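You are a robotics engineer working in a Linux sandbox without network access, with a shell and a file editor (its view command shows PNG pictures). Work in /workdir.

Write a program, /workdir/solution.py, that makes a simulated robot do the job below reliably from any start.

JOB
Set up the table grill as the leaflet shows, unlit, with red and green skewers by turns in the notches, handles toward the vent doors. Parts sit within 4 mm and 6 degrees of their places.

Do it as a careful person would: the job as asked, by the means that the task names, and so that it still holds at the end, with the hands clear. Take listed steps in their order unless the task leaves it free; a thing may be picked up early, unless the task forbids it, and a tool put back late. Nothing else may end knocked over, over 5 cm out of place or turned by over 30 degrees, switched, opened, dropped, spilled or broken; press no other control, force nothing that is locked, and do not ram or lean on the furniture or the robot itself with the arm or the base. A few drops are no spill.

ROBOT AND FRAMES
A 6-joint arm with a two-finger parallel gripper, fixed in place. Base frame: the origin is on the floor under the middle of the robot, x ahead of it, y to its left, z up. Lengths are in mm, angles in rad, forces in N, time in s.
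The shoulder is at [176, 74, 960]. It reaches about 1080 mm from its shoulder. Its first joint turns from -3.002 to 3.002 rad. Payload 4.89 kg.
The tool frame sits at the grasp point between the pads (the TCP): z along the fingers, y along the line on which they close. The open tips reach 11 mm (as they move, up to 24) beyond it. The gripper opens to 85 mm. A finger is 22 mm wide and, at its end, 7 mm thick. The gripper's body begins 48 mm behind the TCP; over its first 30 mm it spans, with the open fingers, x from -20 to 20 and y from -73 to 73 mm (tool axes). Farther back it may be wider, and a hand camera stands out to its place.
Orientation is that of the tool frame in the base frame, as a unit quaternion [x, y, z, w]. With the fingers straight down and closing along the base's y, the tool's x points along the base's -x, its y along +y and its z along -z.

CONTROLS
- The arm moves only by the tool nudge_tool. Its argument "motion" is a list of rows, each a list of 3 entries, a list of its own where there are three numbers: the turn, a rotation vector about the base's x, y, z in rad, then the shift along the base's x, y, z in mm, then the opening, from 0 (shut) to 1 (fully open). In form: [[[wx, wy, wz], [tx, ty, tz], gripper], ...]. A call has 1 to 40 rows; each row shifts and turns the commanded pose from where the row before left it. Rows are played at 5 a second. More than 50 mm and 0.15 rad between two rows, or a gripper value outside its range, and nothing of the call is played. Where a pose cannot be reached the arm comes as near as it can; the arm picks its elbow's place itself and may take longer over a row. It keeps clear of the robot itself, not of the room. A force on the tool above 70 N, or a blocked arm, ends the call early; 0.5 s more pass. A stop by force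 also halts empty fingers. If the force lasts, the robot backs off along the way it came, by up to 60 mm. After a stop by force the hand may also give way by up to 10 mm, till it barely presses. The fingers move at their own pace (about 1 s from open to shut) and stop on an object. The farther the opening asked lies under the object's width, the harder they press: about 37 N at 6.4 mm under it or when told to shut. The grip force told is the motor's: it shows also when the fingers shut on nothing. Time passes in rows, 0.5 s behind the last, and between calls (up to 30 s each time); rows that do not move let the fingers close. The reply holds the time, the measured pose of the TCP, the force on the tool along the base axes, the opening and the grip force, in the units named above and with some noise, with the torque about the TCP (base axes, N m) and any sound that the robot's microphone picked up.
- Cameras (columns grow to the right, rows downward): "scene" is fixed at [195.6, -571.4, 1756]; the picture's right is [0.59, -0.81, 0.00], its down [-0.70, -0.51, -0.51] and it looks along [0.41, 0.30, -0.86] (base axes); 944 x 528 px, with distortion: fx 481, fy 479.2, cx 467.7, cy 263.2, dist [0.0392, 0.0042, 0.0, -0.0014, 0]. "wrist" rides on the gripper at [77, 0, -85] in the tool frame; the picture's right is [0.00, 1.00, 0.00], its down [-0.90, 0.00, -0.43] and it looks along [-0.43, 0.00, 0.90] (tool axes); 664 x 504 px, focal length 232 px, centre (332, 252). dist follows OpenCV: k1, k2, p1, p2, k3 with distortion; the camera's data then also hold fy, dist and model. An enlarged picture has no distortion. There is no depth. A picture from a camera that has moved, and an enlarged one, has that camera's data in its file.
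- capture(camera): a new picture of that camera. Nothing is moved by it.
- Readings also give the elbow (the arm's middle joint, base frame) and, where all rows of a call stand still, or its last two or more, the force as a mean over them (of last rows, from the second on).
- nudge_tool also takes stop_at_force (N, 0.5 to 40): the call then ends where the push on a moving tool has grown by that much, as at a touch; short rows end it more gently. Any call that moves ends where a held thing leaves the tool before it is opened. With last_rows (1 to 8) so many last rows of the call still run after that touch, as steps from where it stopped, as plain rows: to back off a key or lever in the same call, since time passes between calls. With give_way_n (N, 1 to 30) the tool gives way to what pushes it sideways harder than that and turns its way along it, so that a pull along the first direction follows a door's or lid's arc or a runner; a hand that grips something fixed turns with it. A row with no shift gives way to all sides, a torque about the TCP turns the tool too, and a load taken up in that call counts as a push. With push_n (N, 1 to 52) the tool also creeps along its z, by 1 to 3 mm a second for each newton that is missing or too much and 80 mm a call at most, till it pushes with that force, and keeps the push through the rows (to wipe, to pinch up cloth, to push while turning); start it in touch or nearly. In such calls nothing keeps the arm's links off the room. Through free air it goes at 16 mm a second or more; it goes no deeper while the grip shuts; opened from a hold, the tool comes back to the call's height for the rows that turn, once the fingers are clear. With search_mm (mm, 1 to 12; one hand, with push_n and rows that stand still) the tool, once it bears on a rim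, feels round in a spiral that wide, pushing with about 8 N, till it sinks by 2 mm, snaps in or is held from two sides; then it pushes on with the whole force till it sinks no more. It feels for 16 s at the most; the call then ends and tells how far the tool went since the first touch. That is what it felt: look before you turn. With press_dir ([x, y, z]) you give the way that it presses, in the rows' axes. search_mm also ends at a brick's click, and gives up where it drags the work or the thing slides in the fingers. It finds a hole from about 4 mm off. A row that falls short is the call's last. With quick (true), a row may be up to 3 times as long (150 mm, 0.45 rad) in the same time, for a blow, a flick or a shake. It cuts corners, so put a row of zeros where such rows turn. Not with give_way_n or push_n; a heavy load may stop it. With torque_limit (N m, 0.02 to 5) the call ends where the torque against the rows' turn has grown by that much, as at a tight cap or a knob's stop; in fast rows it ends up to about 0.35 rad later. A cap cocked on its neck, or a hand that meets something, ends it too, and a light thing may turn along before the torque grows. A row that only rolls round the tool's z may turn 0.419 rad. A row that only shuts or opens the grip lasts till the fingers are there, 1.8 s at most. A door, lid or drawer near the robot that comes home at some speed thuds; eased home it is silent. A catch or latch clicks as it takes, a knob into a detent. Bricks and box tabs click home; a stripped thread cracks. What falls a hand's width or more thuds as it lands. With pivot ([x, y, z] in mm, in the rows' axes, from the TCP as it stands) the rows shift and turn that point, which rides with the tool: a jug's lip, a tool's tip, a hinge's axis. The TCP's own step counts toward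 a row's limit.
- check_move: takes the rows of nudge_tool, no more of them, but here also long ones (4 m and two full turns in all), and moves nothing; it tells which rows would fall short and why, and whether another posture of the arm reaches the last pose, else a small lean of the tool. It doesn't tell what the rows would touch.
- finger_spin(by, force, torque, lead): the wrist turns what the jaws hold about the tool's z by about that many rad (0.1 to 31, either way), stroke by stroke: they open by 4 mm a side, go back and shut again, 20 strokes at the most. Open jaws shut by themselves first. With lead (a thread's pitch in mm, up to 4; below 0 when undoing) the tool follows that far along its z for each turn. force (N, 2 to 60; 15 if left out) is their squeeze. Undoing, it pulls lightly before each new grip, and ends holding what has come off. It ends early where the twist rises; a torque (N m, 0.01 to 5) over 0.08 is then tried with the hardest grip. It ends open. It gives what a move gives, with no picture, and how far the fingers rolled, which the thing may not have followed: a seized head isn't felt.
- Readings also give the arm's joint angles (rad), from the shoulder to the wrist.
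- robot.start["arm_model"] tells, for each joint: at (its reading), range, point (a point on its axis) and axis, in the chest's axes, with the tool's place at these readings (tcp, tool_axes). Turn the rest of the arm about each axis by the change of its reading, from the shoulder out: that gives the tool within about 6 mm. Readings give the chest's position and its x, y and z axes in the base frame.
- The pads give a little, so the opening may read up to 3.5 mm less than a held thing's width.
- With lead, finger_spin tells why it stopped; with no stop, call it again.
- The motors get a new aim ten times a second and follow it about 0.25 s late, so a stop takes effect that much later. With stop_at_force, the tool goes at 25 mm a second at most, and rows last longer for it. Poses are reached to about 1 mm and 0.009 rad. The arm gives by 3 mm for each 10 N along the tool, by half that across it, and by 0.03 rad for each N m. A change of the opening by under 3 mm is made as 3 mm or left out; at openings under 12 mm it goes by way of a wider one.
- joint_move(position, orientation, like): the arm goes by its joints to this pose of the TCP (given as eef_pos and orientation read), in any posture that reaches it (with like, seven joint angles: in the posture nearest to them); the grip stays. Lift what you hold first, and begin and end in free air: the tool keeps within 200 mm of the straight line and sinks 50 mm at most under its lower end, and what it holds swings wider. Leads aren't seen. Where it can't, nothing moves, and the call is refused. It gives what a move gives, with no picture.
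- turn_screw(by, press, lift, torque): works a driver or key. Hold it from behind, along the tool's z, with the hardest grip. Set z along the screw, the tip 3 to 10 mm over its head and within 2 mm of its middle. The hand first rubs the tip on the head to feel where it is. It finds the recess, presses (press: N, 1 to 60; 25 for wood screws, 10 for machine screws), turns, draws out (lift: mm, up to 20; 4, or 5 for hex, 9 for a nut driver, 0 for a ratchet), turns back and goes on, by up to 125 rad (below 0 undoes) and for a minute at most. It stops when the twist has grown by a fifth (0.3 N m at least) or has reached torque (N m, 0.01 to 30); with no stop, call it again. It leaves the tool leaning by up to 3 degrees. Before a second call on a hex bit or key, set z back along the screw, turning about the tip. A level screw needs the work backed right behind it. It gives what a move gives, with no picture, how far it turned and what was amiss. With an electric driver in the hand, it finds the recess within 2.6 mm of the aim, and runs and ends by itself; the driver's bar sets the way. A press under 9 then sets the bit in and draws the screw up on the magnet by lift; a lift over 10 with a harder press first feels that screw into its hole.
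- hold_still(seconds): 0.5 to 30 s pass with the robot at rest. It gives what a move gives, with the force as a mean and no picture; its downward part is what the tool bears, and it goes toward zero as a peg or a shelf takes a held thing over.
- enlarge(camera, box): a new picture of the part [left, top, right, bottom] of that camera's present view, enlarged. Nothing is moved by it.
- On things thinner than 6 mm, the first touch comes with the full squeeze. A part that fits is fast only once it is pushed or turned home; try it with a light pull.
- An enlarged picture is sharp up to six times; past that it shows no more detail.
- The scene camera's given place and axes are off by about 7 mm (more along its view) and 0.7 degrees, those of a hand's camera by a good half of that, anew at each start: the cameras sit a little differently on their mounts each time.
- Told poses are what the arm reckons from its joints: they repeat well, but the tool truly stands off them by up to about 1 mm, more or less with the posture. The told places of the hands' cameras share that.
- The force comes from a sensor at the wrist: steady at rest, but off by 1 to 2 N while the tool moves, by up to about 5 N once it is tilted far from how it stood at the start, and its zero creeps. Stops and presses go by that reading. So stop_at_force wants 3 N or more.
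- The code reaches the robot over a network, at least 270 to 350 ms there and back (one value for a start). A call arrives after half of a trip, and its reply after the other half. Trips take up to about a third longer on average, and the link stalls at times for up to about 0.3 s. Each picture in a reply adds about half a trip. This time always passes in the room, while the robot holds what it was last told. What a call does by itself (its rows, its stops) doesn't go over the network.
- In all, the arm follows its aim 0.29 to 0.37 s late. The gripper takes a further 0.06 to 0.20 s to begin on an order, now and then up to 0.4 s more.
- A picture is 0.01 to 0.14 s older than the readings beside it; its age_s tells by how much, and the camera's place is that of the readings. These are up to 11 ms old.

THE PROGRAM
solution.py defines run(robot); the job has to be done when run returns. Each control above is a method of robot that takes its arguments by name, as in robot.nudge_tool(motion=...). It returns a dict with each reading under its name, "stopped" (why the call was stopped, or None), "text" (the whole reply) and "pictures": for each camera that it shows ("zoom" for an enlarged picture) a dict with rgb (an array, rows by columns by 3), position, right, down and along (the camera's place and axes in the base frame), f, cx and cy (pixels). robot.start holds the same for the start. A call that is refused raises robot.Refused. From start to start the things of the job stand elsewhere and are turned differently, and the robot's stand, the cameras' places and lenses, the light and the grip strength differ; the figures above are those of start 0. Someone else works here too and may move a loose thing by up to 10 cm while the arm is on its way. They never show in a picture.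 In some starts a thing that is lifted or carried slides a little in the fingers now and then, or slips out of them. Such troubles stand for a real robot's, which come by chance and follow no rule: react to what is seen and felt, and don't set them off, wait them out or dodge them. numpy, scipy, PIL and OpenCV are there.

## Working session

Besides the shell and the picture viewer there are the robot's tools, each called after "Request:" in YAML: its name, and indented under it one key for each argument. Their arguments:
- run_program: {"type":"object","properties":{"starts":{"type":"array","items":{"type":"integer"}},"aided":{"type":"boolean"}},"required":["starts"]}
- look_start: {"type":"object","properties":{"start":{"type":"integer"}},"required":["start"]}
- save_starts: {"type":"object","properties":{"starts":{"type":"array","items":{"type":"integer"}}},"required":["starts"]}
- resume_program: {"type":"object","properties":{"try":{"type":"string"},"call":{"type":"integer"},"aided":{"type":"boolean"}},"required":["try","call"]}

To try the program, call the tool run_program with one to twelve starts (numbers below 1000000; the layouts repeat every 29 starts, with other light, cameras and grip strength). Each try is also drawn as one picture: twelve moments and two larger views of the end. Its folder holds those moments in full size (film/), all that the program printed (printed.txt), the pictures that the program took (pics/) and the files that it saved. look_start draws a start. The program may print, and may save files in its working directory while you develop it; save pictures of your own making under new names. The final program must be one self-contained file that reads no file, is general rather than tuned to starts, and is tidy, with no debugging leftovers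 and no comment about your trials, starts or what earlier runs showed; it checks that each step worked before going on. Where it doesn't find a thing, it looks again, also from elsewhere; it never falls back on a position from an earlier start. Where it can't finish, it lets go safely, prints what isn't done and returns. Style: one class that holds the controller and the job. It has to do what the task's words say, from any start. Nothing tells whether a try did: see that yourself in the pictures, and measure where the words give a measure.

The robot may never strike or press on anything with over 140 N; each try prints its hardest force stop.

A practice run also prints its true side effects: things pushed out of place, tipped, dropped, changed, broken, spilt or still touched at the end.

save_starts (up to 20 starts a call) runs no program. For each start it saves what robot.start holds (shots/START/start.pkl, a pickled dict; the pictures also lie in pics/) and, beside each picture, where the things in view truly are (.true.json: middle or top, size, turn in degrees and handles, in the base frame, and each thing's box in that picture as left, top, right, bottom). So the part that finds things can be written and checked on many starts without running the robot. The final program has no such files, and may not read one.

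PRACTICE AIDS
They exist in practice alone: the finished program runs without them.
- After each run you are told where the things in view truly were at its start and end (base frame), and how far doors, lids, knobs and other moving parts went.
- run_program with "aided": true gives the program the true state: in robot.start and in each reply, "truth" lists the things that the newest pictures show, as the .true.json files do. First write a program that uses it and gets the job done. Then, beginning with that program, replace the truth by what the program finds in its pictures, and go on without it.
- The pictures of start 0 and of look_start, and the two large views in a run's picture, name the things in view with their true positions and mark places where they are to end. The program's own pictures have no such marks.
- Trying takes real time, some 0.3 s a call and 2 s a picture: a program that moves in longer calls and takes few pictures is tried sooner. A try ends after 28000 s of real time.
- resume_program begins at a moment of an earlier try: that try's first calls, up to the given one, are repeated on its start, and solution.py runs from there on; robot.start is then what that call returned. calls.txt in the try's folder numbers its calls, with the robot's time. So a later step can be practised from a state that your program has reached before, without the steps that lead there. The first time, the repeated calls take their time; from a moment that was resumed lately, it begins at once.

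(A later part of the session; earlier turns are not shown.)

```bash
cd /workdir && sed -n 1,330p src/c_job.py
```

```text
# ---------------------------------------------------------------- the job

CRUISE, SKIM = RIM + 42, 75.0
WORKPLACE = (-570, 540, -270, 270)
SEEN = 0.3
NUDGES = [(0, 0), (0, -0.8), (0, 0.8), (0.8, 0), (-0.8, 0)]
SETBACKS_ALLOWED = 7


class GrillJob:
    """Controls the arm and works through the leaflet. A setback raises RuntimeError and the step starts anew."""

    def __init__(self, robot):
        self.robot = robot
        start = robot.start
        self.shoulder = np.array(start["chest position"], float) + start["arm_model"]["point"][0]
        self.lens = make_view(start["pictures"]["wrist"])
        self.mount, self.biases = np.eye(4), [np.zeros(3)]
        self.opening = FULL_OPENING
        self.grill = self.held = None
        self.things, self.failed = [], []
        self.sides = itertools.cycle((0, -30, 30))
        self.note(start)

    # ------------------------------------------------------------ moving

    def note(self, reply):
        self.reading = np.array(reply["eef_pos"], float)
        self.tool = pose(Rotation.from_quat(reply["orientation"]).as_matrix(),
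                         self.reading + np.mean(self.biases, axis=0))
        self.width, self.squeeze = reply["gripper_width"], reply["gripper_force"]
        return reply.get("stopped")

    def rows(self, start, path, pace):
        """Rows along a path of poses, pace mm long at the most."""
        rows = []
        for a, b in zip([start, *path], path):
            turned, moved = spin(a, b), b[:3, 3] - a[:3, 3]
            count = int(max(norm(turned) / 0.14, norm(moved) / pace)) + 1
            rows += [[(turned / count).tolist(), (moved / count).tolist(), self.opening / FULL_OPENING]] * count
        return rows

    def play(self, rows, **options):
        """Plays rows; tells why they were stopped, if they were."""
        for first in range(0, len(rows), 40):
            stopped = self.note(self.robot.nudge_tool(motion=rows[first:first + 40], **options))
            if self.held and (self.width < self.held.grip.width - 5 or self.squeeze < 1):
                kind, self.held = self.held.thing.kind, None
                raise RuntimeError(f"the {kind} slipped out of the fingers")
            if stopped:
                return stopped
        return None

    def move(self, *path, pace=45.0):
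        stopped = self.play(self.rows(self.tool, [*path, path[-1]], pace))
        if stopped or apart(self.tool, path[-1])[0] > 8:
            raise RuntimeError(f"the arm didn't get there ({stopped})")

    def set_jaws(self, opening):
        self.opening = float(np.clip(opening, 0, FULL_OPENING))
        self.play(self.rows(self.tool, [self.tool] * 2, 1))

    def settle(self, goal, tolerance, point=(0, 0, 0)):
        """Moves to a pose near by, until a point of the tool frame is that close to its place."""
        for _ in range(5):
            miss = carry(goal, point) - carry(self.tool, point)
            if norm(miss[:2]) < tolerance and abs(miss[2]) < 1.5 and apart(goal, self.tool)[1] < 0.6 * tolerance:
                return
            self.move(goal, pace=20)

    def lower(self, *legs, force=6.0):
        """Goes straight down by legs of (mm, mm a row) until it touches; tells whether it did."""
        rows = [row for depth, pace in legs if abs(depth) > 0.2
                for row in self.rows(self.tool, [raised(self.tool, -depth)], pace)]
        return bool(self.play(rows, stop_at_force=force))

    def headroom(self, points):
        """How far points must rise to pass over the loose parts and, where they are near it, the grill."""
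        if self.grill is None:
            return 0.0
        x, y, z = carry(inv(self.grill), points).T
        beside = np.hypot(np.maximum(np.abs(x) - 140, 0), np.maximum(np.abs(y - 10) - 130, 0))
        return (np.interp(beside, (40, 110), (CRUISE, SKIM)) - z).max()

    def route(self, start, goal, held=None):
        """Poses that lead over everything from start to goal, or None."""
        hand = hand_model(round(held.grip.width if held else FULL_OPENING))
        loads = [(hand, np.eye(4))] + ([(held.thing.shape, held.frame)] if held else [])
        points = np.vstack([carry(frame, np.vstack([body.corners, body.skin[::8]])) for body, frame in loads])
        tall = [thing for thing in self.things if thing.kind == "leaflet"]
        for extra, way in itertools.product((0, 70), crossings(start, goal)):
            way = [raised(p, max(0, extra + self.headroom(carry(p, points)))) for p in way]
            if all(self.wrist_room(p) > 0 for p in way[1:]) and \
                    all(self.gap(body, p @ frame, tall) > 12 for p in way[1::2] for body, frame in loads):
                return way
        return None

    def travel(self, goal):
        """Goes up, across and down to a pose."""
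        legs = [self.route(self.tool, goal, self.held)]
        if legs[0] is None and self.grill is not None:
            hub = self.grill @ shift(0, -60, CRUISE + 90) @ turn("z", 90) @ DOWN
            legs = [self.route(self.tool, hub, self.held), self.route(hub, goal, self.held)]
        if None in legs:
            raise RuntimeError("no way leads there")
        way = [p for leg in legs for p in leg]
        spills = self.held is not None and self.held.thing.kind == "glaze pot"
        self.move(way[0], *way, way[-1], goal, pace=20 if spills else 42)

    # ------------------------------------------------------------ room to move

    def gap(self, body, frame, things):
        """The least distance between a body at this pose and the things, up to 15 mm."""
        least = 15.0
        for thing in things:
            if least > 0:
                least = distance(body, thing.shape, inv(thing.frame) @ frame, least)
        return least

    def wrist_room(self, tool):
        """How far the wrist stays from the table, the grill and the leaflet; below 0 out of reach."""
        arm = posture(tool, self.shoulder)
        if arm is None or self.grill is None:
            return -1.0 if arm is None else np.inf
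        return min([arm.joints[:, 2].min() - self.grill[2, 3]] + [
            depths(thing.shape.solid, carry(inv(thing.frame), arm.joints)).min()
            for thing in self.things if thing.kind in ("grill", "leaflet")]) - WRIST_RADIUS - 10

    def room(self, tool, opening, things):
        """How far the hand and the wrist stay from the table and the things; below 0 out of reach."""
        hand, wrist = hand_model(round(opening)), self.wrist_room(tool)
        if wrist < 0:
            return wrist
        above_table = carry(tool, hand.corners)[:, 2].min() - self.grill[2, 3] + MAT_THICKNESS
        return min(wrist, above_table, self.gap(hand, tool, things))

    def parts(self):
        return [thing for thing in self.things if thing.kind in GRIPS]

    def others(self, *left_out):
        return [thing for thing in self.things if not any(thing is other for other in left_out)]

    def missing(self):
        """For each kind, how many parts have no known place."""
        return {kind: sum(s.kind == kind for s in STEPS) - sum(t.kind == kind for t in self.things) for kind in GRIPS}

    # ------------------------------------------------------------ looking

    def photo(self, points):
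        """A picture of the hand camera, enlarged to these points."""
        size = np.array(self.lens.rgb.shape[1::-1], float)
        self.lens.camera = self.tool @ CAMERA @ self.mount
        pixels = np.clip(project(self.lens, points), 0, size)
        half = size / 2 * np.clip(((np.ptp(pixels, axis=0) + 24) / size).max(), 0.2, 1)
        middle = np.clip((pixels.min(0) + pixels.max(0)) / 2, half, size - half)
        if half[0] > 0.45 * size[0]:
            picture = self.robot.capture(camera="wrist")["pictures"]["wrist"]
        else:
            box = np.r_[middle - half, middle + half].round().astype(int).tolist()
            picture = self.robot.enlarge(camera="wrist", box=box)["pictures"]["zoom"]
        view = make_view(picture, self.mount, self.width)
        self.biases = [*self.biases[-7:], view.tool[:3, 3] - self.reading]
        self.tool = view.tool.copy()
        return view

    def look(self, target, radius, away, side=0, zenith=15):
        """Looks at a place from the robot's side, or so many degrees round from it."""
        toward = heading(self.shoulder - target) + side
        choices = itertools.product((0, -15, 15, -30, 30, -60, 60), (0, 12, -12, 24, 36), (1, 0.85, 1.2))
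        for round_by, more, scale in sorted(choices, key=lambda c: abs(c[0]) / 3 + abs(c[1]) + 60 * abs(c[2] - 1)):
            eye = shift(*target) @ turn("z", toward + round_by) @ turn("y", zenith + more) @ shift(z=away * scale)
            tool = eye @ turn("z", -90) @ turn("x", 180) @ inv(CAMERA)
            if posture(raised(tool, 10), self.shoulder) and (
                    self.grill is None or self.room(tool, FULL_OPENING, self.things) > 14):
                self.travel(tool)
                if self.opening < FULL_OPENING:
                    self.set_jaws(FULL_OPENING)
                return self.photo(carry(eye, block(-radius, radius, -radius, radius, 0, 0) - away * scale * UP))
        raise RuntimeError("found no place to look from")

    def look_round(self, grill, outlooks, radius=150):
        """Looks at the grill from outlooks of (degrees round from its front, degrees from above, distance)."""
        front = heading(-grill[:3, 1]) - heading(self.shoulder - grill[:3, 3])
        return [self.look(carry(grill, (0, 0, 80)), radius, away, front + side, zenith)
                for side, zenith, away in outlooks]

    def covers(self, *left_out):
        return [(thing.shape.solid, thing.frame, 0.3) for thing in self.others(*left_out) if thing.kind != "leaflet"]

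    def record(self, kind, frame):
        return Record(kind=kind, shape=MODELS[kind], frame=frame, step=None, sure=False, score=1.0)

    def find_grill(self):
        """Finds the grill from afar, looking again from elsewhere while that fails."""
        picture = self.robot.start["pictures"]["scene"]
        for attempt in range(4):
            chart = make_chart([make_view(picture)], np.eye(4), (0, 1100, -1000, 1000), 6)
            guess = sweep(MODELS["rim"], chart, attempt // 2 + 1, (710, 750, 790))[-1].frame
            target = np.r_[guess[:2, 3], 860]
            if self.measure_grill(target):
                return
            self.look(carry(turn("z", (-45, 45)[attempt % 2]), target), 260, 400)
            picture = self.robot.capture(camera="scene")["pictures"]["scene"]
        raise RuntimeError("didn't find the grill")

    def measure_grill(self, target):
        """Fits the grill near a place, and the hand camera's mount with it; tells whether it is there."""
        views = [self.look(target, 260, 400, side, 20) for side in (-35, 35)]
        chart = make_chart(views, shift(*target[:2]), (-120, 120, -120, 120), 4, margin=160)
        grill = sweep(MODELS["rim"], chart, 1, range(674, 830, 8))[0].frame
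        grill = refine(MODELS["rim"], grill, views, [], (9, 9, 9, 1e-3, 1e-3, 5), (9, 6, 4, 3))
        views += self.look_round(grill, ((75, 25, 300), (0, 55, 270), (-75, 25, 300), (0, 0, 300)))
        grill, mount = calibrate(views, grill, self.mount, (9, 9, 7, 5, 4, 3, 2, 1.5, 1, 1))
        if agreement(MODELS["grill"], grill, views[2:], []) < 0.5:
            return False
        placed = [thing for thing in self.things if thing.step]
        for thing in placed:
            thing.frame = grill @ inv(self.grill) @ thing.frame
        self.grill, self.mount, self.things = grill, mount, [self.record("grill", grill), *placed]
        return True

    def sight_grill(self, views, covers):
        """Where the grill stands as seen from these views, which takes out the arm's own error."""
        return refine(MODELS["grill"], self.grill, views, covers, (1, 1, 0.4, 0.03, 0.03, 0.25), (2.5, 1.5, 1, 1))

    def outlines(self):
        return [(thing.shape.bodies, thing.frame) for thing in self.things if thing.kind in ("grill", "leaflet")]

    def survey(self):
        """Looks the whole workplace over and finds what is not yet in its seat."""
        side = next(self.sides)
        self.take_stock([self.look(carry(self.grill, (x, -10, 0)), 290, 430, side, zenith)
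                         for x, zenith in ((380, 4), (170, 22), (-40, 4), (-250, 22), (-400, 10))])

    def take_stock(self, views):
        self.things = [thing for thing in self.things if thing.step or thing.kind not in GRIPS]
        for kind, area in (("mat", (-120, 120, -120, 120)), ("leaflet", (-450, 450, 170, 450))):
            if not any(thing.kind == kind for thing in self.things):
                chart = make_chart(views, self.grill, area, 6, self.outlines(), 480)
                frame = sweep(MODELS[kind], chart, 1)[0].frame
                frame = refine(MODELS[kind], frame, views, self.covers(), (9, 9, 0.1, 0.01, 0.01, 3), (12, 8, 5, 3, 2))
                self.things.append(self.record(kind, frame))
        chart = make_chart(views, self.grill, WORKPLACE, 2.5, self.outlines())
        for thing in self.detect(chart, self.missing(), (0, -MAT_THICKNESS), self.parts(), SEEN):
            thing.sure = self.level(thing) and thing.score > 0.5
            self.things.append(thing)

    def search_grill(self, kind):
        """Looks for a lost part in, on and close by the grill."""
        views = self.look_round(self.grill, ((-60, 15, 300), (0, 0, 300), (60, 15, 300)), 200)
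        chart = make_chart(views, self.grill, (-190, 190, -130, 150), 2.5)
        known = [thing for thing in self.things if thing.kind == kind]
        self.things += self.detect(chart, {kind: self.missing()[kind]}, (0, 55, 82, RIM, RIM + 12), known, 0.45)

    def detect(self, chart, wanted, floors, known, least):
        """Up to so many things of each kind that the chart shows besides the known ones, the surest first."""
        def best(limit):
            found = []
            for thing in sorted(guesses, key=lambda guess: -guess.score):
                if thing.score > limit and sum(other.kind == thing.kind for other in found) < wanted[thing.kind] \
                        and not any(overlap(thing, other) for other in known + found):
                    found.append(thing)
            return found

        guesses, covers = [], self.covers()
        for kind in [kind for kind in MODELS if wanted.get(kind)]:
            shape = MODELS[kind]
            for guess in sweep(shape, chart, wanted[kind] + 2, floors, 2 + len(shape.rests), known + best(0.62)):
                frame = refine(shape, guess.frame, chart.views, covers, (4, 4, 5, 8, 8, 6), (5, 3, 2, 1.5, 1))
                thing = self.record(kind, frame)
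                thing.score = guess.score ** 0.25 * agreement(shape, frame, chart.views, covers) ** 0.75
                guesses.append(thing)
        return best(least)

    def level(self, thing):
        """Lays a thing's pose flat on the board if it is all but so; tells whether it is."""
        shape = thing.shape
        frame = max((thing.frame @ twin for twin in shape.twins), key=lambda twin: twin[2, 2] - 1e-3 * twin[0, 0])
        thing.frame, rest = frame, shape.rests[0]
        flat = shift(*frame[:2, 3], self.grill[2, 3]) @ turn("z", heading(frame[:3, 0])) @ rest
        if thing.kind == "vent door" or norm(carry(flat, shape.corners) - carry(frame, shape.corners), axis=1).max() > 5:
            return False
        thing.frame = flat
        return True

    def fit(self, thing, views, starts, spread, axes=None):
        """The best of the fits from several start poses, the first of which is the likeliest, and its agreement."""
        covers = self.covers(thing)
        frames = [refine(thing.shape, start, views, covers, spread, axes=axes) for start in starts]
        scores = [agreement(thing.shape, frame, views, covers) for frame in frames]
        best = int(np.argmax(np.array(scores) - 0.04 * (np.arange(len(frames)) > 0)))
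        return frames[best], scores[best]

    def locate(self, thing):
        """Fits a thing anew from two sides, and gives those views; forgets it if it isn't there."""
        shape = thing.shape
        middle = carry(thing.frame, shape.middle)
        views = [self.look(middle, shape.radius + 45, 150 + shape.radius, side, 25) for side in (-45, 45)]
        self.things = self.others(thing)
        x, y, _ = carry(inv(self.grill), middle)
        chart = make_chart(views, self.grill, (x - 40, x + 40, y - 40, y + 40), 2.0)
        floors = {0, -MAT_THICKNESS, max(0, round(carry(inv(self.grill) @ thing.frame, shape.corners)[:, 2].min()))}
        starts = [thing.frame] + [guess.frame for guess in sweep(shape, chart, 2, floors, 8, self.parts())]
        thing.frame, thing.score = self.fit(thing, views, starts, (4, 4, 4, 8, 8, 6))
        if thing.score < 0.36:
            raise RuntimeError(f"the {thing.kind} isn't where it was")
        self.things.append(thing)
        self.level(thing)
        thing.sure = True
        return views

    def seated(self, thing, step, views, most=2.8):
        """Whether the pictures show a thing within so many mm of a step's seat, and turned as little."""
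        grill = self.sight_grill(views, self.covers())
        seat = nearest_twin(thing.shape, grill @ step.seat, thing.frame)
        starts = [seat] + [seat @ shift(*5.0 * side * way) for way in np.eye(3)[:2] for side in SIDES]
        lean = 2 if step.kind == "vent door" else 0.1
        frame, score = self.fit(thing, views, starts, (3, 3, 0.1 + lean / 4, lean, 0.1, 3), pose(grill[:3, :3], seat[:3, 3]))
        if len(views) > 1:
            frame, score = self.fit(thing, views, [frame, raised(seat, 5), thing.frame], (2, 2, 1, 1, 1, 2))
        mm, degrees = offset(thing.shape, frame, seat)
        thing.frame, thing.score = self.grill @ inv(grill) @ frame, score
        thing.step = step if score > 0.3 and mm < most and degrees < most + 1.8 else None
        return thing.step is not None

    # ------------------------------------------------------------ planning

    def leeway(self, tool, width, things, margins, heights):
```

```bash
cd /workdir && sed -n 330,640p src/c_job.py; cat src/dev_base.py; cat tmp/e2.py; cat build.sh
```

```text
    def leeway(self, tool, width, things, margins, heights):
        """The opening that leaves the most room on the way up from a pose, and that room."""
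        best = Record(room=0.0, opening=None)
        for margin in margins:
            opening, room = min(width + 2 * margin, FULL_OPENING), max(margin, 2.0)
            for height in heights:
                if room > best.room:
                    room = min(room, self.room(raised(tool, height), opening, things))
            if room > best.room:
                best = Record(room=room, opening=opening)
        return best

    def strain(self, tool, height):
        """The cost of a pose from which the tool must be able to rise so far."""
        arm = posture(tool, self.shoulder)
        if arm is None or posture(raised(tool, height), self.shoulder) is None or slant(-tool[:3, 2]) > 72:
            return np.inf
        return 0.25 * abs(arm.roll) + 3 * max(0.0, abs(arm.roll) - 2.6) + 5 * max(0.0, abs(arm.bend - 1.5) - 0.9)

    def plan(self, thing, grips, goals, others):
        """The cheapest grip that takes a thing and lets it go at one of the goals, or None."""
        @functools.lru_cache(maxsize=None)
        def entry(index):
            grip = grips[index]
            tool = thing.frame @ grip.taken
            way = self.leeway(tool, grip.width, others, (7, 4.5, 3), (0, 12, 30, 60))
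            if way.room > 1:
                way.room = min(way.room, self.room(tool, grip.width, others) + 1,
                               2 * self.gap(hand_model(round(way.opening)), tool, [thing]))
            return way

        options = []
        for index, grip in enumerate(grips):
            tool = thing.frame @ grip.taken
            price = grip.cost + self.strain(tool, 80)
            price += sum(2 / (1 + max(apart(tool, other)) / 10) for other in self.failed)
            if price < np.inf:
                options += [(price + goal.cost + self.strain(goal.frame @ grip.held, goal.rise), index, goal)
                            for goal in goals]
        best = Record(cost=1e9, squeeze=0.0, grip=None)
        for price, index, goal in sorted(options, key=lambda option: option[0]):
            if price + 0.7 + 0.8 * best.squeeze > best.cost:
                break
            grip, way_in = grips[index], entry(index)
            for lift in goal.lifts if way_in.room > 1.2 else ():
                if price + 5 / way_in.room + 0.8 * best.squeeze > best.cost:
                    break
                way_out = self.leeway(raised(goal.frame @ grip.held, lift), grip.width, others, goal.margins, (0, 12, 35))
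                squeeze = 5 / max(way_out.room, 1e-3) + 0.25 * lift
                cost = price + 5 / way_in.room + squeeze
                if way_out.room > 1.2 and cost < best.cost and goal.usable() and self.route(
                        thing.frame @ grip.taken, goal.frame @ grip.held, self.hold(thing, grip)):
                    best = Record(cost=cost, squeeze=squeeze, grip=grip, goal=goal, lift=lift, entry=way_in, exit=way_out)
        return best if best.grip else None

    def hold(self, thing, grip, opening=None):
        return Record(thing=thing, grip=grip, frame=inv(grip.held), origin=thing.frame, opening=opening)

    def seating(self, thing, step, others):
        """A plan that takes a thing to a step's seat, or None."""
        goals = [Record(frame=self.grill @ step.seat @ twin, rise=step.mouth + 30, lifts=step.lifts, margins=step.margins,
                        cost=0.0, usable=lambda: True) for twin in thing.shape.twins if twin[2, 2] > 0.99]
        others = [other for other in others if not (other.step and other.kind == step.kind == "log")]
        return self.plan(thing, GRIPS[thing.kind], goals, others)

    def staging(self, thing, step, others):
        """A plan that lays a thing on a free place from which it can be taken better, or None."""
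        shape, grips, around = thing.shape, GRIPS[thing.kind], range(0, 360, 30)
        standing = [other for other in others if other.kind != "mat"]
        spots = [self.grill @ shift(x, y) for x in (-340, -240, 240, 340) for y in (-120, -25, 70)]
        spots = [spot for spot in spots if self.gap(MODELS["glaze pot"], spot, standing) > 14]
        goals = []

        def offer(spots, yaws, release, rest, cost, checked=True):
            for spot, yaw in itertools.product(spots, yaws):
                landed = self.record(thing.kind, spot @ turn("z", yaw) @ rest)
                if self.gap(shape, raised(landed.frame, 12), others) > 10:
                    usable = functools.partial(self.seating, landed, step, others) if checked else lambda: True
                    goals.append(Record(frame=spot @ turn("z", yaw) @ release, landed=landed.frame, rise=60, lifts=(0,),
                                        margins=(5, 3, 2), cost=cost, usable=functools.lru_cache(maxsize=None)(usable)))

        if thing.kind == "vent door":
            grips = EDGE_GRIPS + grips
            for lean in (50, 40, 32, 25):
                offer(spots, around, shift(0, -27, 0.8) @ turn("x", -lean), ON_BACK, (50 - lean) / 15)
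            offer(spots, around, ON_BACK, ON_BACK, 2)
            offer(spots, (-30, 0, 30), shape.rests[0], shape.rests[0], 12, checked=False)
        else:
            offer(spots, around, shape.rests[0], shape.rests[0], 0.5)
        if thing.kind in ("ash pan", "fire grate"):
            offer([raised(self.grill, RIM)], (90, -90), np.eye(4), np.eye(4), 0)
        return self.plan(thing, grips, goals, others)

    def swinging(self, thing, step, others):
        """A stroke of the narrow fingers that swings a skewer's handle round to where it can be taken, or None."""
        strokes = []
        for side, degrees, yaw, lean in itertools.product(SIDES, (25, 35, 45), (0, 180), LEANS[:5]):
            beside = shift(-side * 20, -97, -5.5) @ turn("z", yaw) @ turn("y", lean) @ DOWN @ shift(z=-tip_reach(4))
            path = [thing.frame @ turn("z", side * a) @ beside for a in np.linspace(0, degrees + 3, 6)]
            room = min(self.room(raised(tool, height), 4, others) for tool in path[::5] for height in (0, 12, 30, 60))
            landed = self.record(thing.kind, thing.frame @ turn("z", side * degrees))
            if room > 1.5 and self.gap(thing.shape, raised(landed.frame, 5), others) > 2:
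                cost = self.strain(path[0], 80) + self.strain(path[-1], 80) + 5 / room + 0.02 * abs(lean)
                strokes.append(Record(cost=cost + 0.02 * degrees, path=path, landed=landed))
        for stroke in sorted(strokes, key=lambda stroke: stroke.cost):
            plan = self.seating(stroke.landed, step, others) if stroke.cost < np.inf else None
            if plan and plan.entry.room > 3:
                return stroke
        return None

    # ------------------------------------------------------------ handling

    def approach(self, thing, tool, opening):
        """Checks from above that a thing is still there and brings the fingers down to a pose in its frame."""
        shape = thing.shape
        self.failed.append(thing.frame @ tool)
        self.travel(raised(thing.frame @ tool, 65))
        if self.opening < FULL_OPENING:
            self.set_jaws(FULL_OPENING)
        view = self.photo(carry(thing.frame, shape.corners))
        frame, score = self.fit(thing, [view], [thing.frame], (2.5, 2.5, 0.5, 0.5, 0.5, 2.5))
        thing.sure = False
        if score < 0.3 or offset(shape, frame, thing.frame)[0] > 5:
            self.failed.pop()
            raise RuntimeError(f"the {thing.kind} has moved")
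        thing.frame, goal = frame, frame @ tool
        self.set_jaws(opening)
        self.settle(raised(goal, 42), 1.0)
        self.lower((self.tool[2, 3] - goal[2, 3], 5))
        if self.tool[2, 3] > goal[2, 3] + 2.5:
            raise RuntimeError(f"the fingers touched something on the way to the {thing.kind}")

    def pick(self, thing, plan):
        """Takes a thing and lifts it a little. Food is held just firmly enough."""
        grip = plan.grip
        self.approach(thing, grip.taken, plan.entry.opening)
        self.set_jaws(grip.width - 1.5 if grip.gentle else 0)
        while grip.gentle and self.squeeze < 3.2 and self.opening > grip.width - 3:
            self.set_jaws(self.opening - 0.4)
        if not -5 < self.width - grip.width < 2.5 or self.squeeze < 2:
            self.set_jaws(plan.entry.opening)
            raise RuntimeError(f"the fingers didn't get the {thing.kind}")
        self.failed.pop()
        self.things, self.held = self.others(thing), self.hold(thing, grip, plan.entry.opening)
        self.move(raised(self.tool, 25), pace=9)

    def regard(self, seat=None):
        """Sees how the thing sits in the fingers, unless they hide it, and where the grill stands from here."""
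        held = self.held
        points = carry(self.tool @ held.frame, held.thing.shape.corners)
        view = self.photo(points if seat is None else np.vstack([points, carry(seat, block(-70, 70, -40, 40, 0, 30))]))
        if not held.grip.gentle:
            pads = view.tool @ shift(z=tip_reach(held.grip.width) - 6)
            slides = [(x, z, a) for x, z in ((0, 0), (0, 5), (-5, 0), (5, 0)) for a in (0, -8, 8)]
            starts = [pads @ shift(x, 0, z) @ turn("y", a) @ inv(pads) @ view.tool @ held.frame for x, z, a in slides]
            frame, score = self.fit(held.thing, [view], starts, (2, 0.3, 2, 0.5, 3, 0.5), pads)
            if score > 0.25:
                held.frame = inv(view.tool) @ frame
        covers = [(held.thing.shape.solid, view.tool @ held.frame, -1.0), *self.covers()]
        grill = self.sight_grill([view], covers)
        self.grill_seen = seat is None or agreement(MODELS["grill"], grill, [view], covers) > 0.1
        if not self.grill_seen:
            raise RuntimeError("the grill isn't where it was")
        return grill

    def insert(self, step, plan):
        """Brings the held thing over its seat, aims by sight and lowers it by touch."""
        local = inv(self.grill) @ plan.goal.frame
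        aside = pose(place=self.grill[:3, 1] * step.standoff)
        self.travel(raised(aside @ plan.goal.frame @ inv(self.held.frame), step.mouth + 14))
        for dx, dy in NUDGES:
            for _ in range(3):
                seat = self.regard(plan.goal.frame) @ shift(dx, dy) @ local
                goal = seat @ inv(self.held.frame)
                above = raised(aside @ goal, step.mouth + 6)
                mm, degrees = apart(self.tool, above)
                self.move(above, pace=20)
                if mm < 3 and degrees < 1 or not step.tight:
                    break
            self.settle(raised(goal, step.mouth + 3), 0.35 if step.tight else 0.6, self.held.frame[:3, 3])
            depth = self.tool[2, 3] - goal[2, 3] + (-plan.lift if plan.lift and step.tight else 2)
            first = min(depth, 7) if step.tight else 0
            last = min(depth - first, 5 if step.tight else 5 + plan.lift)
            self.lower((first, 1.5), (depth - first - last, 5), (last, 1.5), force=5)
            if self.tool[2, 3] - goal[2, 3] < plan.lift + 2.5:
                return
            self.move(raised(goal, step.mouth + 6), pace=10)
        raise RuntimeError(f"the {step.kind} doesn't go in")

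    def set_down(self, frame):
        """Lays the held thing down by touch."""
        self.travel(raised(frame @ inv(self.held.frame), 30))
        self.regard()
        self.settle(raised(frame @ inv(self.held.frame), 25), 0.8)
        self.lower((19, 4), (6, 1.5), force=4)

    def release(self, opening):
        """Opens the fingers and takes them up and away."""
        thing = self.held.thing
        thing.frame, thing.sure, self.held = self.tool @ self.held.frame, False, None
        self.things.append(thing)
        self.set_jaws(opening)
        if self.squeeze > 0.6:
            self.set_jaws(opening + 3)
        self.lower((-18, 5))
        self.move(raised(self.tool, max(45, self.grill[2, 3] + RIM + 30 - self.tool[2, 3])), pace=20)
        self.set_jaws(FULL_OPENING)

    # ------------------------------------------------------------ the steps

    def place(self, thing, step, plan):
        self.pick(thing, plan)
        self.insert(step, plan)
        self.release(plan.exit.opening)
        self.seated(thing, step, [self.photo(carry(thing.frame, 1.5 * thing.shape.corners))])

    def lay_ready(self, thing, plan):
        self.pick(thing, plan)
        self.set_down(plan.goal.frame)
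        self.release(plan.exit.opening)
        thing.frame = plan.goal.landed

    def swing(self, thing, stroke):
        path = [inv(thing.frame) @ tool for tool in stroke.path]
        self.approach(thing, path[0], 4)
        self.failed.pop()
        self.play(self.rows(self.tool, [thing.frame @ tool for tool in path[1:]], 5), stop_at_force=6)
        self.move(raised(thing.frame @ path[-2], 1), raised(thing.frame @ path[-2], 60), pace=20)
        thing.frame = stroke.landed.frame

    def install(self, step):
        """One go at a step: its part ends in the seat, or ready for the next go."""
        seat = carry(self.grill @ step.seat, MODELS[step.kind].middle)
        if self.missing()[step.kind]:
            self.survey()
        if self.missing()[step.kind]:
            self.search_grill(step.kind)
        loose = [(norm(carry(thing.frame, thing.shape.middle) - seat), thing) for thing in self.things
                 if thing.kind == step.kind and not thing.step]
        if not loose:
            raise RuntimeError(f"found no {step.kind}")
        loose.sort(key=lambda pair: pair[0])
        astray = loose[0][0] < 18
        loose = [thing for _, thing in loose[:1 if astray else None]]
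        if astray and self.seated(loose[0], step, self.locate(loose[0]), 3.0):
            return
        for thing in loose:
            if not thing.sure:
                self.locate(thing)
            plan = self.seating(thing, step, self.others(thing))
            if plan:
                return self.place(thing, step, plan)
        for thing in loose:
            plan = self.staging(thing, step, self.others(thing))
            if plan:
                return self.lay_ready(thing, plan)
            stroke = self.swinging(thing, step, self.others(thing)) if "skewer" in step.kind else None
            if stroke:
                return self.swing(thing, stroke)
        if astray:
            loose[0].step = step
            return
        raise RuntimeError(f"found no way to take the {step.kind}")

    def recover(self):
        """Lays a held thing back where it was taken, and measures the grill anew if it has moved."""
        if self.held:
            opening = self.held.opening
            self.set_down(self.held.origin)
            self.release(opening)

    def done(self, step):
        return any(thing.step is step for thing in self.things)

    def complete(self, steps):
        """Does the steps in their order; tells whether all are done."""
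        for step in steps:
            for _ in range(8):
                try:
                    if not self.done(step):
                        self.recover()
                        self.install(step)
                except (RuntimeError, self.robot.Refused) as setback:
                    print(f"Setback: {setback}")
            if not self.done(step):
                return False
        return True

    def review(self, steps, outlooks):
        """Looks again at the parts of these steps, and redoes those that have left their seats."""
        views = self.look_round(self.grill, outlooks)
        for thing in self.parts():
            if any(thing.step is step for step in steps):
                self.seated(thing, thing.step, views, 3.3)
        return self.complete(steps)

    def work(self):
        self.find_grill()
        self.survey()
        if self.complete(BASE + FUEL) and self.review(FUEL, ((-70, 14, 230), (70, 14, 230))) and self.complete(TRIM):
            self.review(TRIM, ((70, 25, 270), (0, 50, 250), (-70, 25, 270)))


def run(robot):
    GrillJob(robot).work()


# ======== DEV
import pickle, time, json, traceback
np.set_printoptions(suppress=True,precision=2,linewidth=200)
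def six(T): return np.r_[T[:3,3],np.degrees(spin(np.eye(4),T))].round(2)
class Spy:
    def __init__(s,robot):
        s.robot=robot; s.start=robot.start; s.Refused=robot.Refused; s.n=0; s.truth=robot.start.get('truth'); s.last=robot.start; s.log=[]
    def __getattr__(s,name):
        f=getattr(s.robot,name)
        def call(**kw):
            r=f(**kw); s.n+=1
            if r.get('truth'): s.truth=r['truth']
            if 'eef_pos' in r: s.last=r
            s.log.append((name,kw,{k:v for k,v in r.items() if k!='pictures'}))
            if r.get("stopped") and "as was asked" not in r["stopped"]: say('    [%d] stopped:'%s.n,r['stopped'][:110],r.get('contact_force'),r.get('ft_torque'))
            for l in r['text'].split('\n'):
                if 'sound' in l.lower() or 'heard' in l.lower(): say('    [%d]'%s.n,l)
            return r
        return call
    def save(s): pickle.dump(s.log,open('log.pkl','wb'))
LOG=open('dev.txt','w')
def say(*a): print(*a,file=LOG,flush=True)
class Dev(GrillJob):
    def G(s,T): return six(inv(s.grill)@T)
    def tag(s): return f"[{s.robot.n} t{s.robot.last.get('clock',0):.0f}]"
    def find_grill(s):
        super().find_grill(); pickle.dump((s.grill,s.mount),open('cal.pkl','wb'))
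    def snap(s):
        pickle.dump(dict(n=s.robot.n,grill=s.grill,mount=s.mount,biases=s.biases,opening=s.opening,things=[(t.kind,t.frame,next((i for i,q in enumerate(STEPS) if q is t.step),None),t.sure) for t in s.things]),open(f'snap{s.robot.n:04d}.pkl','wb'))
    def install(s,step):
        s.snap(); say(s.tag(),'INSTALL',step.kind,six(step.seat)[:2])
        try: return super().install(step)
        except RuntimeError as e: say(s.tag(),'   SETBACK',e); raise
    def take_stock(s,views):
        super().take_stock(views); say(s.tag(),' stock',' '.join(f"{t.kind[:5]}:{t.score:.2f}" for t in s.parts() if not t.step))
    def search_grill(s,kind):
        n=len(s.things); super().search_grill(kind); say(s.tag(),' search_grill',[(s.G(t.frame),round(t.score,2)) for t in s.things[n:]])
    def locate(s,thing):
        try: return super().locate(thing)
        finally: say(s.tag(),' locate',s.G(thing.frame),round(thing.score,2))
    def swing(s,thing,stroke):
        say(s.tag(),' swing',round(stroke.cost,1),s.G(thing.frame),s.G(stroke.landed.frame),'lean',round(slant(-stroke.path[0][:3,2]))); super().swing(thing,stroke)
    def approach(s,thing,tool,opening):
        f=thing.frame
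        try: super().approach(thing,tool,opening)
        finally: say(s.tag(),' approach',round(s.lastscore,2),six(inv(f)@thing.frame))
    def pick(s,thing,p):
        a=thing.frame@p.grip.taken; b=p.goal.frame@p.grip.held; f=thing.frame
        say(s.tag(),f" plan c{p.cost:.1f} w{p.grip.width} lean {slant(-a[:3,2]):.0f}/{slant(-b[:3,2]):.0f} roll {posture(a,s.shoulder).roll:.1f}/{posture(b,s.shoulder).roll:.1f} in {p.entry.room:.1f} out {p.exit.room:.1f}@{p.exit.opening:.0f} lift {p.lift} at",s.G(f)[:3])
        super().pick(thing,p); say(s.tag(),' picked width',s.width,'cmd',round(s.opening,1),'N',s.squeeze)
    lastscore=0
    def fit(s,thing,views,starts,spread,axes=None):
        r=super().fit(thing,views,starts,spread,axes); s.lastscore=r[1]; return r
    def sight_grill(s,views,covers):
        r=super().sight_grill(views,covers); s.gscore=agreement(MODELS['grill'],r,views,covers); return r
    def regard(s,seat=None):
        h=s.held.frame; r=super().regard(seat); pads=shift(z=tip_reach(s.held.grip.width)-6)
        say(s.tag(),' regard',round(s.lastscore,2),'slide',six(inv(pads)@s.held.frame@inv(h)@pads),'grill',round(s.gscore,2),s.G(r)[[0,1,2,5]]); return r
    def lower(s,*legs,**k):
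        a=s.tool; r=super().lower(*legs,**k)
        if r or s.held: say(s.tag(),' lower',r,round(sum(l[0] for l in legs),1),'went',(s.grill[:3,:3].T@(s.tool[:3,3]-a[:3,3])).round(1),'F',s.robot.last['contact_force'],*(['thing',s.G(s.tool@s.held.frame)] if s.held else []))
        return r
    def seated(s,thing,step,views,*a):
        r=super().seated(thing,step,views,*a); seat=s.grill@step.seat
        say(s.tag(),' seated',thing.kind,len(views),r,round(thing.score,2),six(inv(seat)@nearest_twin(thing.shape,thing.frame,seat))); return r
    def release(s,o):
        super().release(o); s.released=len(s.robot.log)
    def review(s,*a):
        s.snap(); return super().review(*a)
NAMES={'charcoal log':'log','notched rail':'rail','tuna skewer':'red skewer','leek skewer':'green skewer'}
def verdict(spy,j):
    if not spy.truth: return
    n0=getattr(j,'released',0); spy.capture(camera='scene'); T=[]
    for name,kw,r in spy.log[n0:][::-1]:
        for t in r.get('truth') or []:
            if not any(t['name']==u['name'] and norm(np.array(t['centre'])-u['centre'])<8 for u in T): T.append(t)
    g=[t for t in T if t['name']=='table grill'][0]; out=[]
    G=j.grill if norm(carry(j.grill,(0,25,55))-g['centre'])<2 else shift(*g['centre'][:2],748)@turn('z',g['yaw'])@shift(0,-25,0)
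    for st in STEPS:
        want=carry(st.seat,MODELS[st.kind].middle)*1
        if st.kind=='log': want[1]=np.sign(want[1])*20
        ts=[(carry(inv(G),t['centre'])-want,t) for t in T if NAMES.get(t['name'],t['name'])==st.kind]
        ts=[p for p in ts if norm(p[0])<18]
        if not ts: out.append(st.kind[:3]+' ?'); continue
        d,t=min(ts,key=lambda p:norm(p[0])); yaw=(t['yaw']-g['yaw']+90)%180-90
        out.append(f"{st.kind[:3]} {norm(d):.1f}"+(f"{d.round(1).tolist()}" if norm(d)>2 else '')+(f" y{yaw:.0f}" if abs(yaw)>1.5 and st.kind not in('log','glaze pot') else '')+(f" t{t['tilt']}" if t['tilt']%90 else ''))
    say('VERDICT',' | '.join(out))
def run(robot):
    robot=Spy(robot); j=Dev(robot)
    try: j.work()
    except Exception: traceback.print_exc()
    try: verdict(robot,j)
    except Exception: say(traceback.format_exc())
    robot.save()
#!/bin/bash
# build.sh [dev tail]: joins the sources into solution.py
cd /workdir; cat src/a_models.py src/b_vision.py src/c_job.py > solution.py
if [ -n "$1" ]; then cat src/dev_base.py "$1" >> solution.py; fi
python3 -m py_compile solution.py && wc -l solution.py
```

```bash
cd /workdir && cat tmp/t18.py && cat tmp/dev.py && cat tmp/t15.py && cat tmp/mock.py && ls runs/ | tail -8
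```

```text
exec(open('t15.py').read().split("if __name__")[0])
ims=[]
for s,snap,ns,lean in ((4,167,(180,182,184,193,195,201,203,205,214,216),35),(0,202,(215,217),28),(0,244,(257,259),35)):
  j=restore(16,s,snap); sh=MODELS['vent door']; j.things=[t for t in j.things if t.step or t.kind=='grill']; cov=j.covers()
  for n in ns:
    v=make_view(cpic(16,s,n),j.mount,15.8); pads=v.tool@shift(z=tip_reach(16)-6)
    gs=[g for g in GRIPS['vent door'] if abs(slant(-g.held[:3,2])-lean)<1]
    g=min(gs,key=lambda g:apart(v.tool@inv(g.held),j.grill)[1]+g.cost*.01); nom=v.tool@inv(g.held)
    out=[]
    for x,z,a in ((0,0,0),(0,0,3),(0,0,-3)):
        st=pads@shift(x,0,z)@turn('y',a)@inv(pads)@nom
        f=refine(sh,st,[v],cov,(2,.3,2,.5,3,.5),axes=pads); out.append(f"{six(inv(pads)@f@inv(nom)@pads)[[0,2,4]]} {agreement(sh,f,[v],cov):.2f}")
    print(s,n,*out)
    if n in (182,184): 
        f=refine(sh,nom,[v],cov,(2,.3,2,.5,3,.5),axes=pads)
        c=project(v,carry(nom,sh.middle)).astype(int); ims.append(cv2.resize(overlay(v,[(sh,f)],cov)[max(0,c[1]-110):max(0,c[1]-110)+260,c[0]-150:c[0]+150],None,fx=2.2,fy=2.2,interpolation=cv2.INTER_CUBIC))
cv2.imwrite('m.png',np.hstack(ims))
import sys, glob, json, pickle, time
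exec(open('/workdir/src/a_models.py').read()); exec(open('/workdir/src/b_vision.py').read())
from mont import mont
np.set_printoptions(suppress=True,precision=2,linewidth=170)
def pic(run,n):
    f=glob.glob(f'/workdir/runs/{run:03d}_*/pics/{n:03d}_*.png')[0]
    c=json.load(open(f[:-4]+'.json')); c['rgb']=cv2.imread(f)[...,::-1]; return c
def overlay(view,items,covers=()):
    im=(255*(view.rgb[...,::-1]/255)**.7).astype(np.uint8).copy()
    for it in items:
        shape,frame=it[:2]; col=it[2] if len(it)>2 else (0,255,0)
        pts,_,ok=outline(shape.edges,frame,view.camera[:3,3]); pts=pts[ok]
        for u in project(view,pts[in_sight(view,pts,[(shape.solid,frame,.6),*covers])]):
            cv2.circle(im,tuple((u*16).astype(int)),14,col,-1,cv2.LINE_AA,4)
    return im
def true_grill(s):
    g=json.load(open(f'/workdir/shots/{s}/pics/000_scene.true.json'))['things'][0]
    return shift(*g['centre'][:2],748)@turn('z',g['yaw'])@shift(0,-25,0)
def six(T): return np.r_[T[:3,3],np.degrees(spin(np.eye(4),T))].round(2)
def rdir(run,s): return f'/workdir/runs/{run:03d}_start{s}'
def pics(run,s):
    out={}
    for f in sorted(glob.glob(rdir(run,s)+'/pics/*.png')):
        n=int(f.split('/')[-1][:3])
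        if n==0 or 'scene' in f: continue
        c=json.load(open(f[:-4]+'.json')); c['rgb']=cv2.imread(f)[...,::-1]; out[n]=c
    return out
def sheet(run,s,ns,cols=3,scale=1.0,out='/workdir/tmp/m.png'):
    mont([glob.glob(rdir(run,s)+f'/pics/{n:03d}_*.png')[0] for n in ns],out,cols,scale)
exec(open('/workdir/src/c_job.py').read())
class Fake:
    def __init__(s,n): s.start=pickle.load(open(f'/workdir/shots/{n%29}/start.pkl','rb'))
def job(run,s):
    j=GrillJob(Fake(s)); j.grill,j.mount=pickle.load(open(rdir(run,s)+'/cal.pkl','rb')); j.things=[j.record('grill',j.grill)]; return j
NAMES={'charcoal log':'log','notched rail':'rail','tuna skewer':'red skewer','leek skewer':'green skewer'}
def truths(run,s):
    out=[]
    for name,kw,r in pickle.load(open(rdir(run,s)+'/log.pkl','rb')):
        for t in r.get('truth') or []:
            if not any(t['centre']==u['centre'] for u in out): out.append(t)
    return out
def versus(thing,T):
    c=carry(thing.frame,thing.shape.middle)
    ts=[t for t in T if NAMES.get(t['name'],t['name'])==thing.kind]
    if not ts: return None
    t=min(ts,key=lambda t:norm(c-t['centre'])); return c-t['centre'],slant(thing.frame[:3,2])-t['tilt']%(90 if thing.kind=='log' else 999)
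from sh import callpics
def cpic(run,s,n):
    f=callpics(run,s)[n]; c=json.load(open(f[:-4]+'.json')); c['rgb']=cv2.imread(f)[...,::-1]; return c
exec(open('dev.py').read())
def restore(run,s,n):
    d=pickle.load(open(rdir(run,s)+f'/snap{n:04d}.pkl','rb')); j=GrillJob(Fake(s)); j.grill,j.mount,j.biases=d['grill'],d['mount'],d['biases']
    for k,f,st,u in d['things']:
        t=j.record(k,f); t.step=None if st is None else STEPS[st]; t.sure=u; j.things.append(t)
    log=pickle.load(open(rdir(run,s)+'/log.pkl','rb')); off=log[0][2].get('first',0)
    j.note([r for a,b,r in log[:n-off] if 'eef_pos' in r][-1]); return j
if __name__=='__main__':
    j=restore(9,10,128); th=[t for t in j.things if t.kind=='vent door' and not t.step][0]
    p=j.staging(th,STEPS[7],j.others(th)); goal=raised(th.frame@p.grip.taken,65)
    hub = j.grill @ shift(0, -60, CRUISE + 90) @ turn("z", 90) @ DOWN
    print(posture(j.tool,j.shoulder).roll,posture(goal,j.shoulder).roll,j.route(j.tool,hub) is None,j.route(hub,goal) is None)
    C=hand_model(85).corners
    for way in crossings(hub,goal):
        way=[raised(q,max(0,j.grill[2,3]+CRUISE-carry(q,C)[:,2].min())) for q in way]
        print([None if a is None else (round(a.roll,1),round(a.bend,1)) for a in [posture(q,j.shoulder) for q in way[::max(1,len(way)//8)]+way[-1:]]])
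# offline smoke test of solution.py (dev build) with a kinematic mock and no vision: mock.py RUN S...
import sys,os,pickle,glob,time
os.makedirs('/workdir/tmp/mock',exist_ok=True); os.chdir('/workdir/tmp/mock')
exec(open('/workdir/solution.py').read())
class Mock:
    class Refused(Exception): pass
    def __init__(s,n):
        s.start=pickle.load(open(f'/workdir/shots/{n%29}/start.pkl','rb')); s.w=85; s.f=0; s.t=0; s.want=None
        s.T=pose(Rotation.from_quat(s.start['orientation']).as_matrix(),s.start['eef_pos'])
    def reply(s): return dict(eef_pos=s.T[:3,3].tolist(),orientation=Rotation.from_matrix(s.T[:3,:3]).as_quat().tolist(),gripper_width=s.w,gripper_force=s.f,contact_force=[0,0,0],stopped=None,text='',clock=s.t)
    def nudge_tool(s,motion,**k):
        assert 1<=len(motion)<=40
        for w,t,g in motion:
            assert norm(w)<=.15 and norm(t)<=50 and 0<=g<=1
            s.T=pose(Rotation.from_rotvec(w).as_matrix()@s.T[:3,:3],s.T[:3,3]+t); s.t+=.2
        s.w=g*85; s.f=0; s.t+=.9
        if s.want and s.w<s.want: s.w,s.f=s.want,20
        return s.reply()
    def capture(s,camera,**k):
        C=s.T@CAMERA; p=dict(rgb=np.zeros((60,80,3)),f=30,cx=40,cy=30,position=C[:3,3],right=C[:3,0],down=C[:3,1],along=C[:3,2]); s.t+=.6
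        return dict(pictures={'wrist':p,'zoom':p},text='')
    enlarge=capture
agreement=lambda *a: .8
refine=lambda shape,start,*a,**k: start
sweep=lambda *a,**k: []
B=Dev if 'Dev' in globals() else GrillJob
class M(B):
    def find_grill(s):
        s.grill,_=pickle.load(open(f'/workdir/runs/{RUN:03d}_start{S}/cal.pkl','rb')); s.things=[s.record('grill',s.grill)]
    def take_stock(s,views):
        if len(s.things)>1: return
        s.things=[]
        for k,f,_,u in pickle.load(open(sorted(glob.glob(f'/workdir/runs/{RUN:03d}_start{S}/snap*.pkl'))[0],'rb'))['things'] if RUN>8 else [(k,f,0,u) for k,f,u in pickle.load(open(f'/workdir/tmp/stock{S}.pkl','rb'))]: s.things.append(s.record(k,f)); s.things[-1].sure=u
    def pick(s,thing,p): R.want=None; s.w=p.grip.width; super().pick(thing,p)
    def approach(s,*a): super().approach(*a); R.want=getattr(s,'w',None); s.w=None
    def release(s,o): R.want=None; super().release(o)
RUN=int(sys.argv[1])
for S in map(int,sys.argv[2:]):
    R=Mock(S); t=time.time(); j=M(Spy(R) if 'Spy' in globals() else R); j.work(); print(S,'done',sum(j.done(s) for s in STEPS),'sim',round(R.t),'cpu',round(time.time()-t))
015_start0
015_start18
015_start4
015_start7
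016_start0
016_start18
016_start4
016_start7
```

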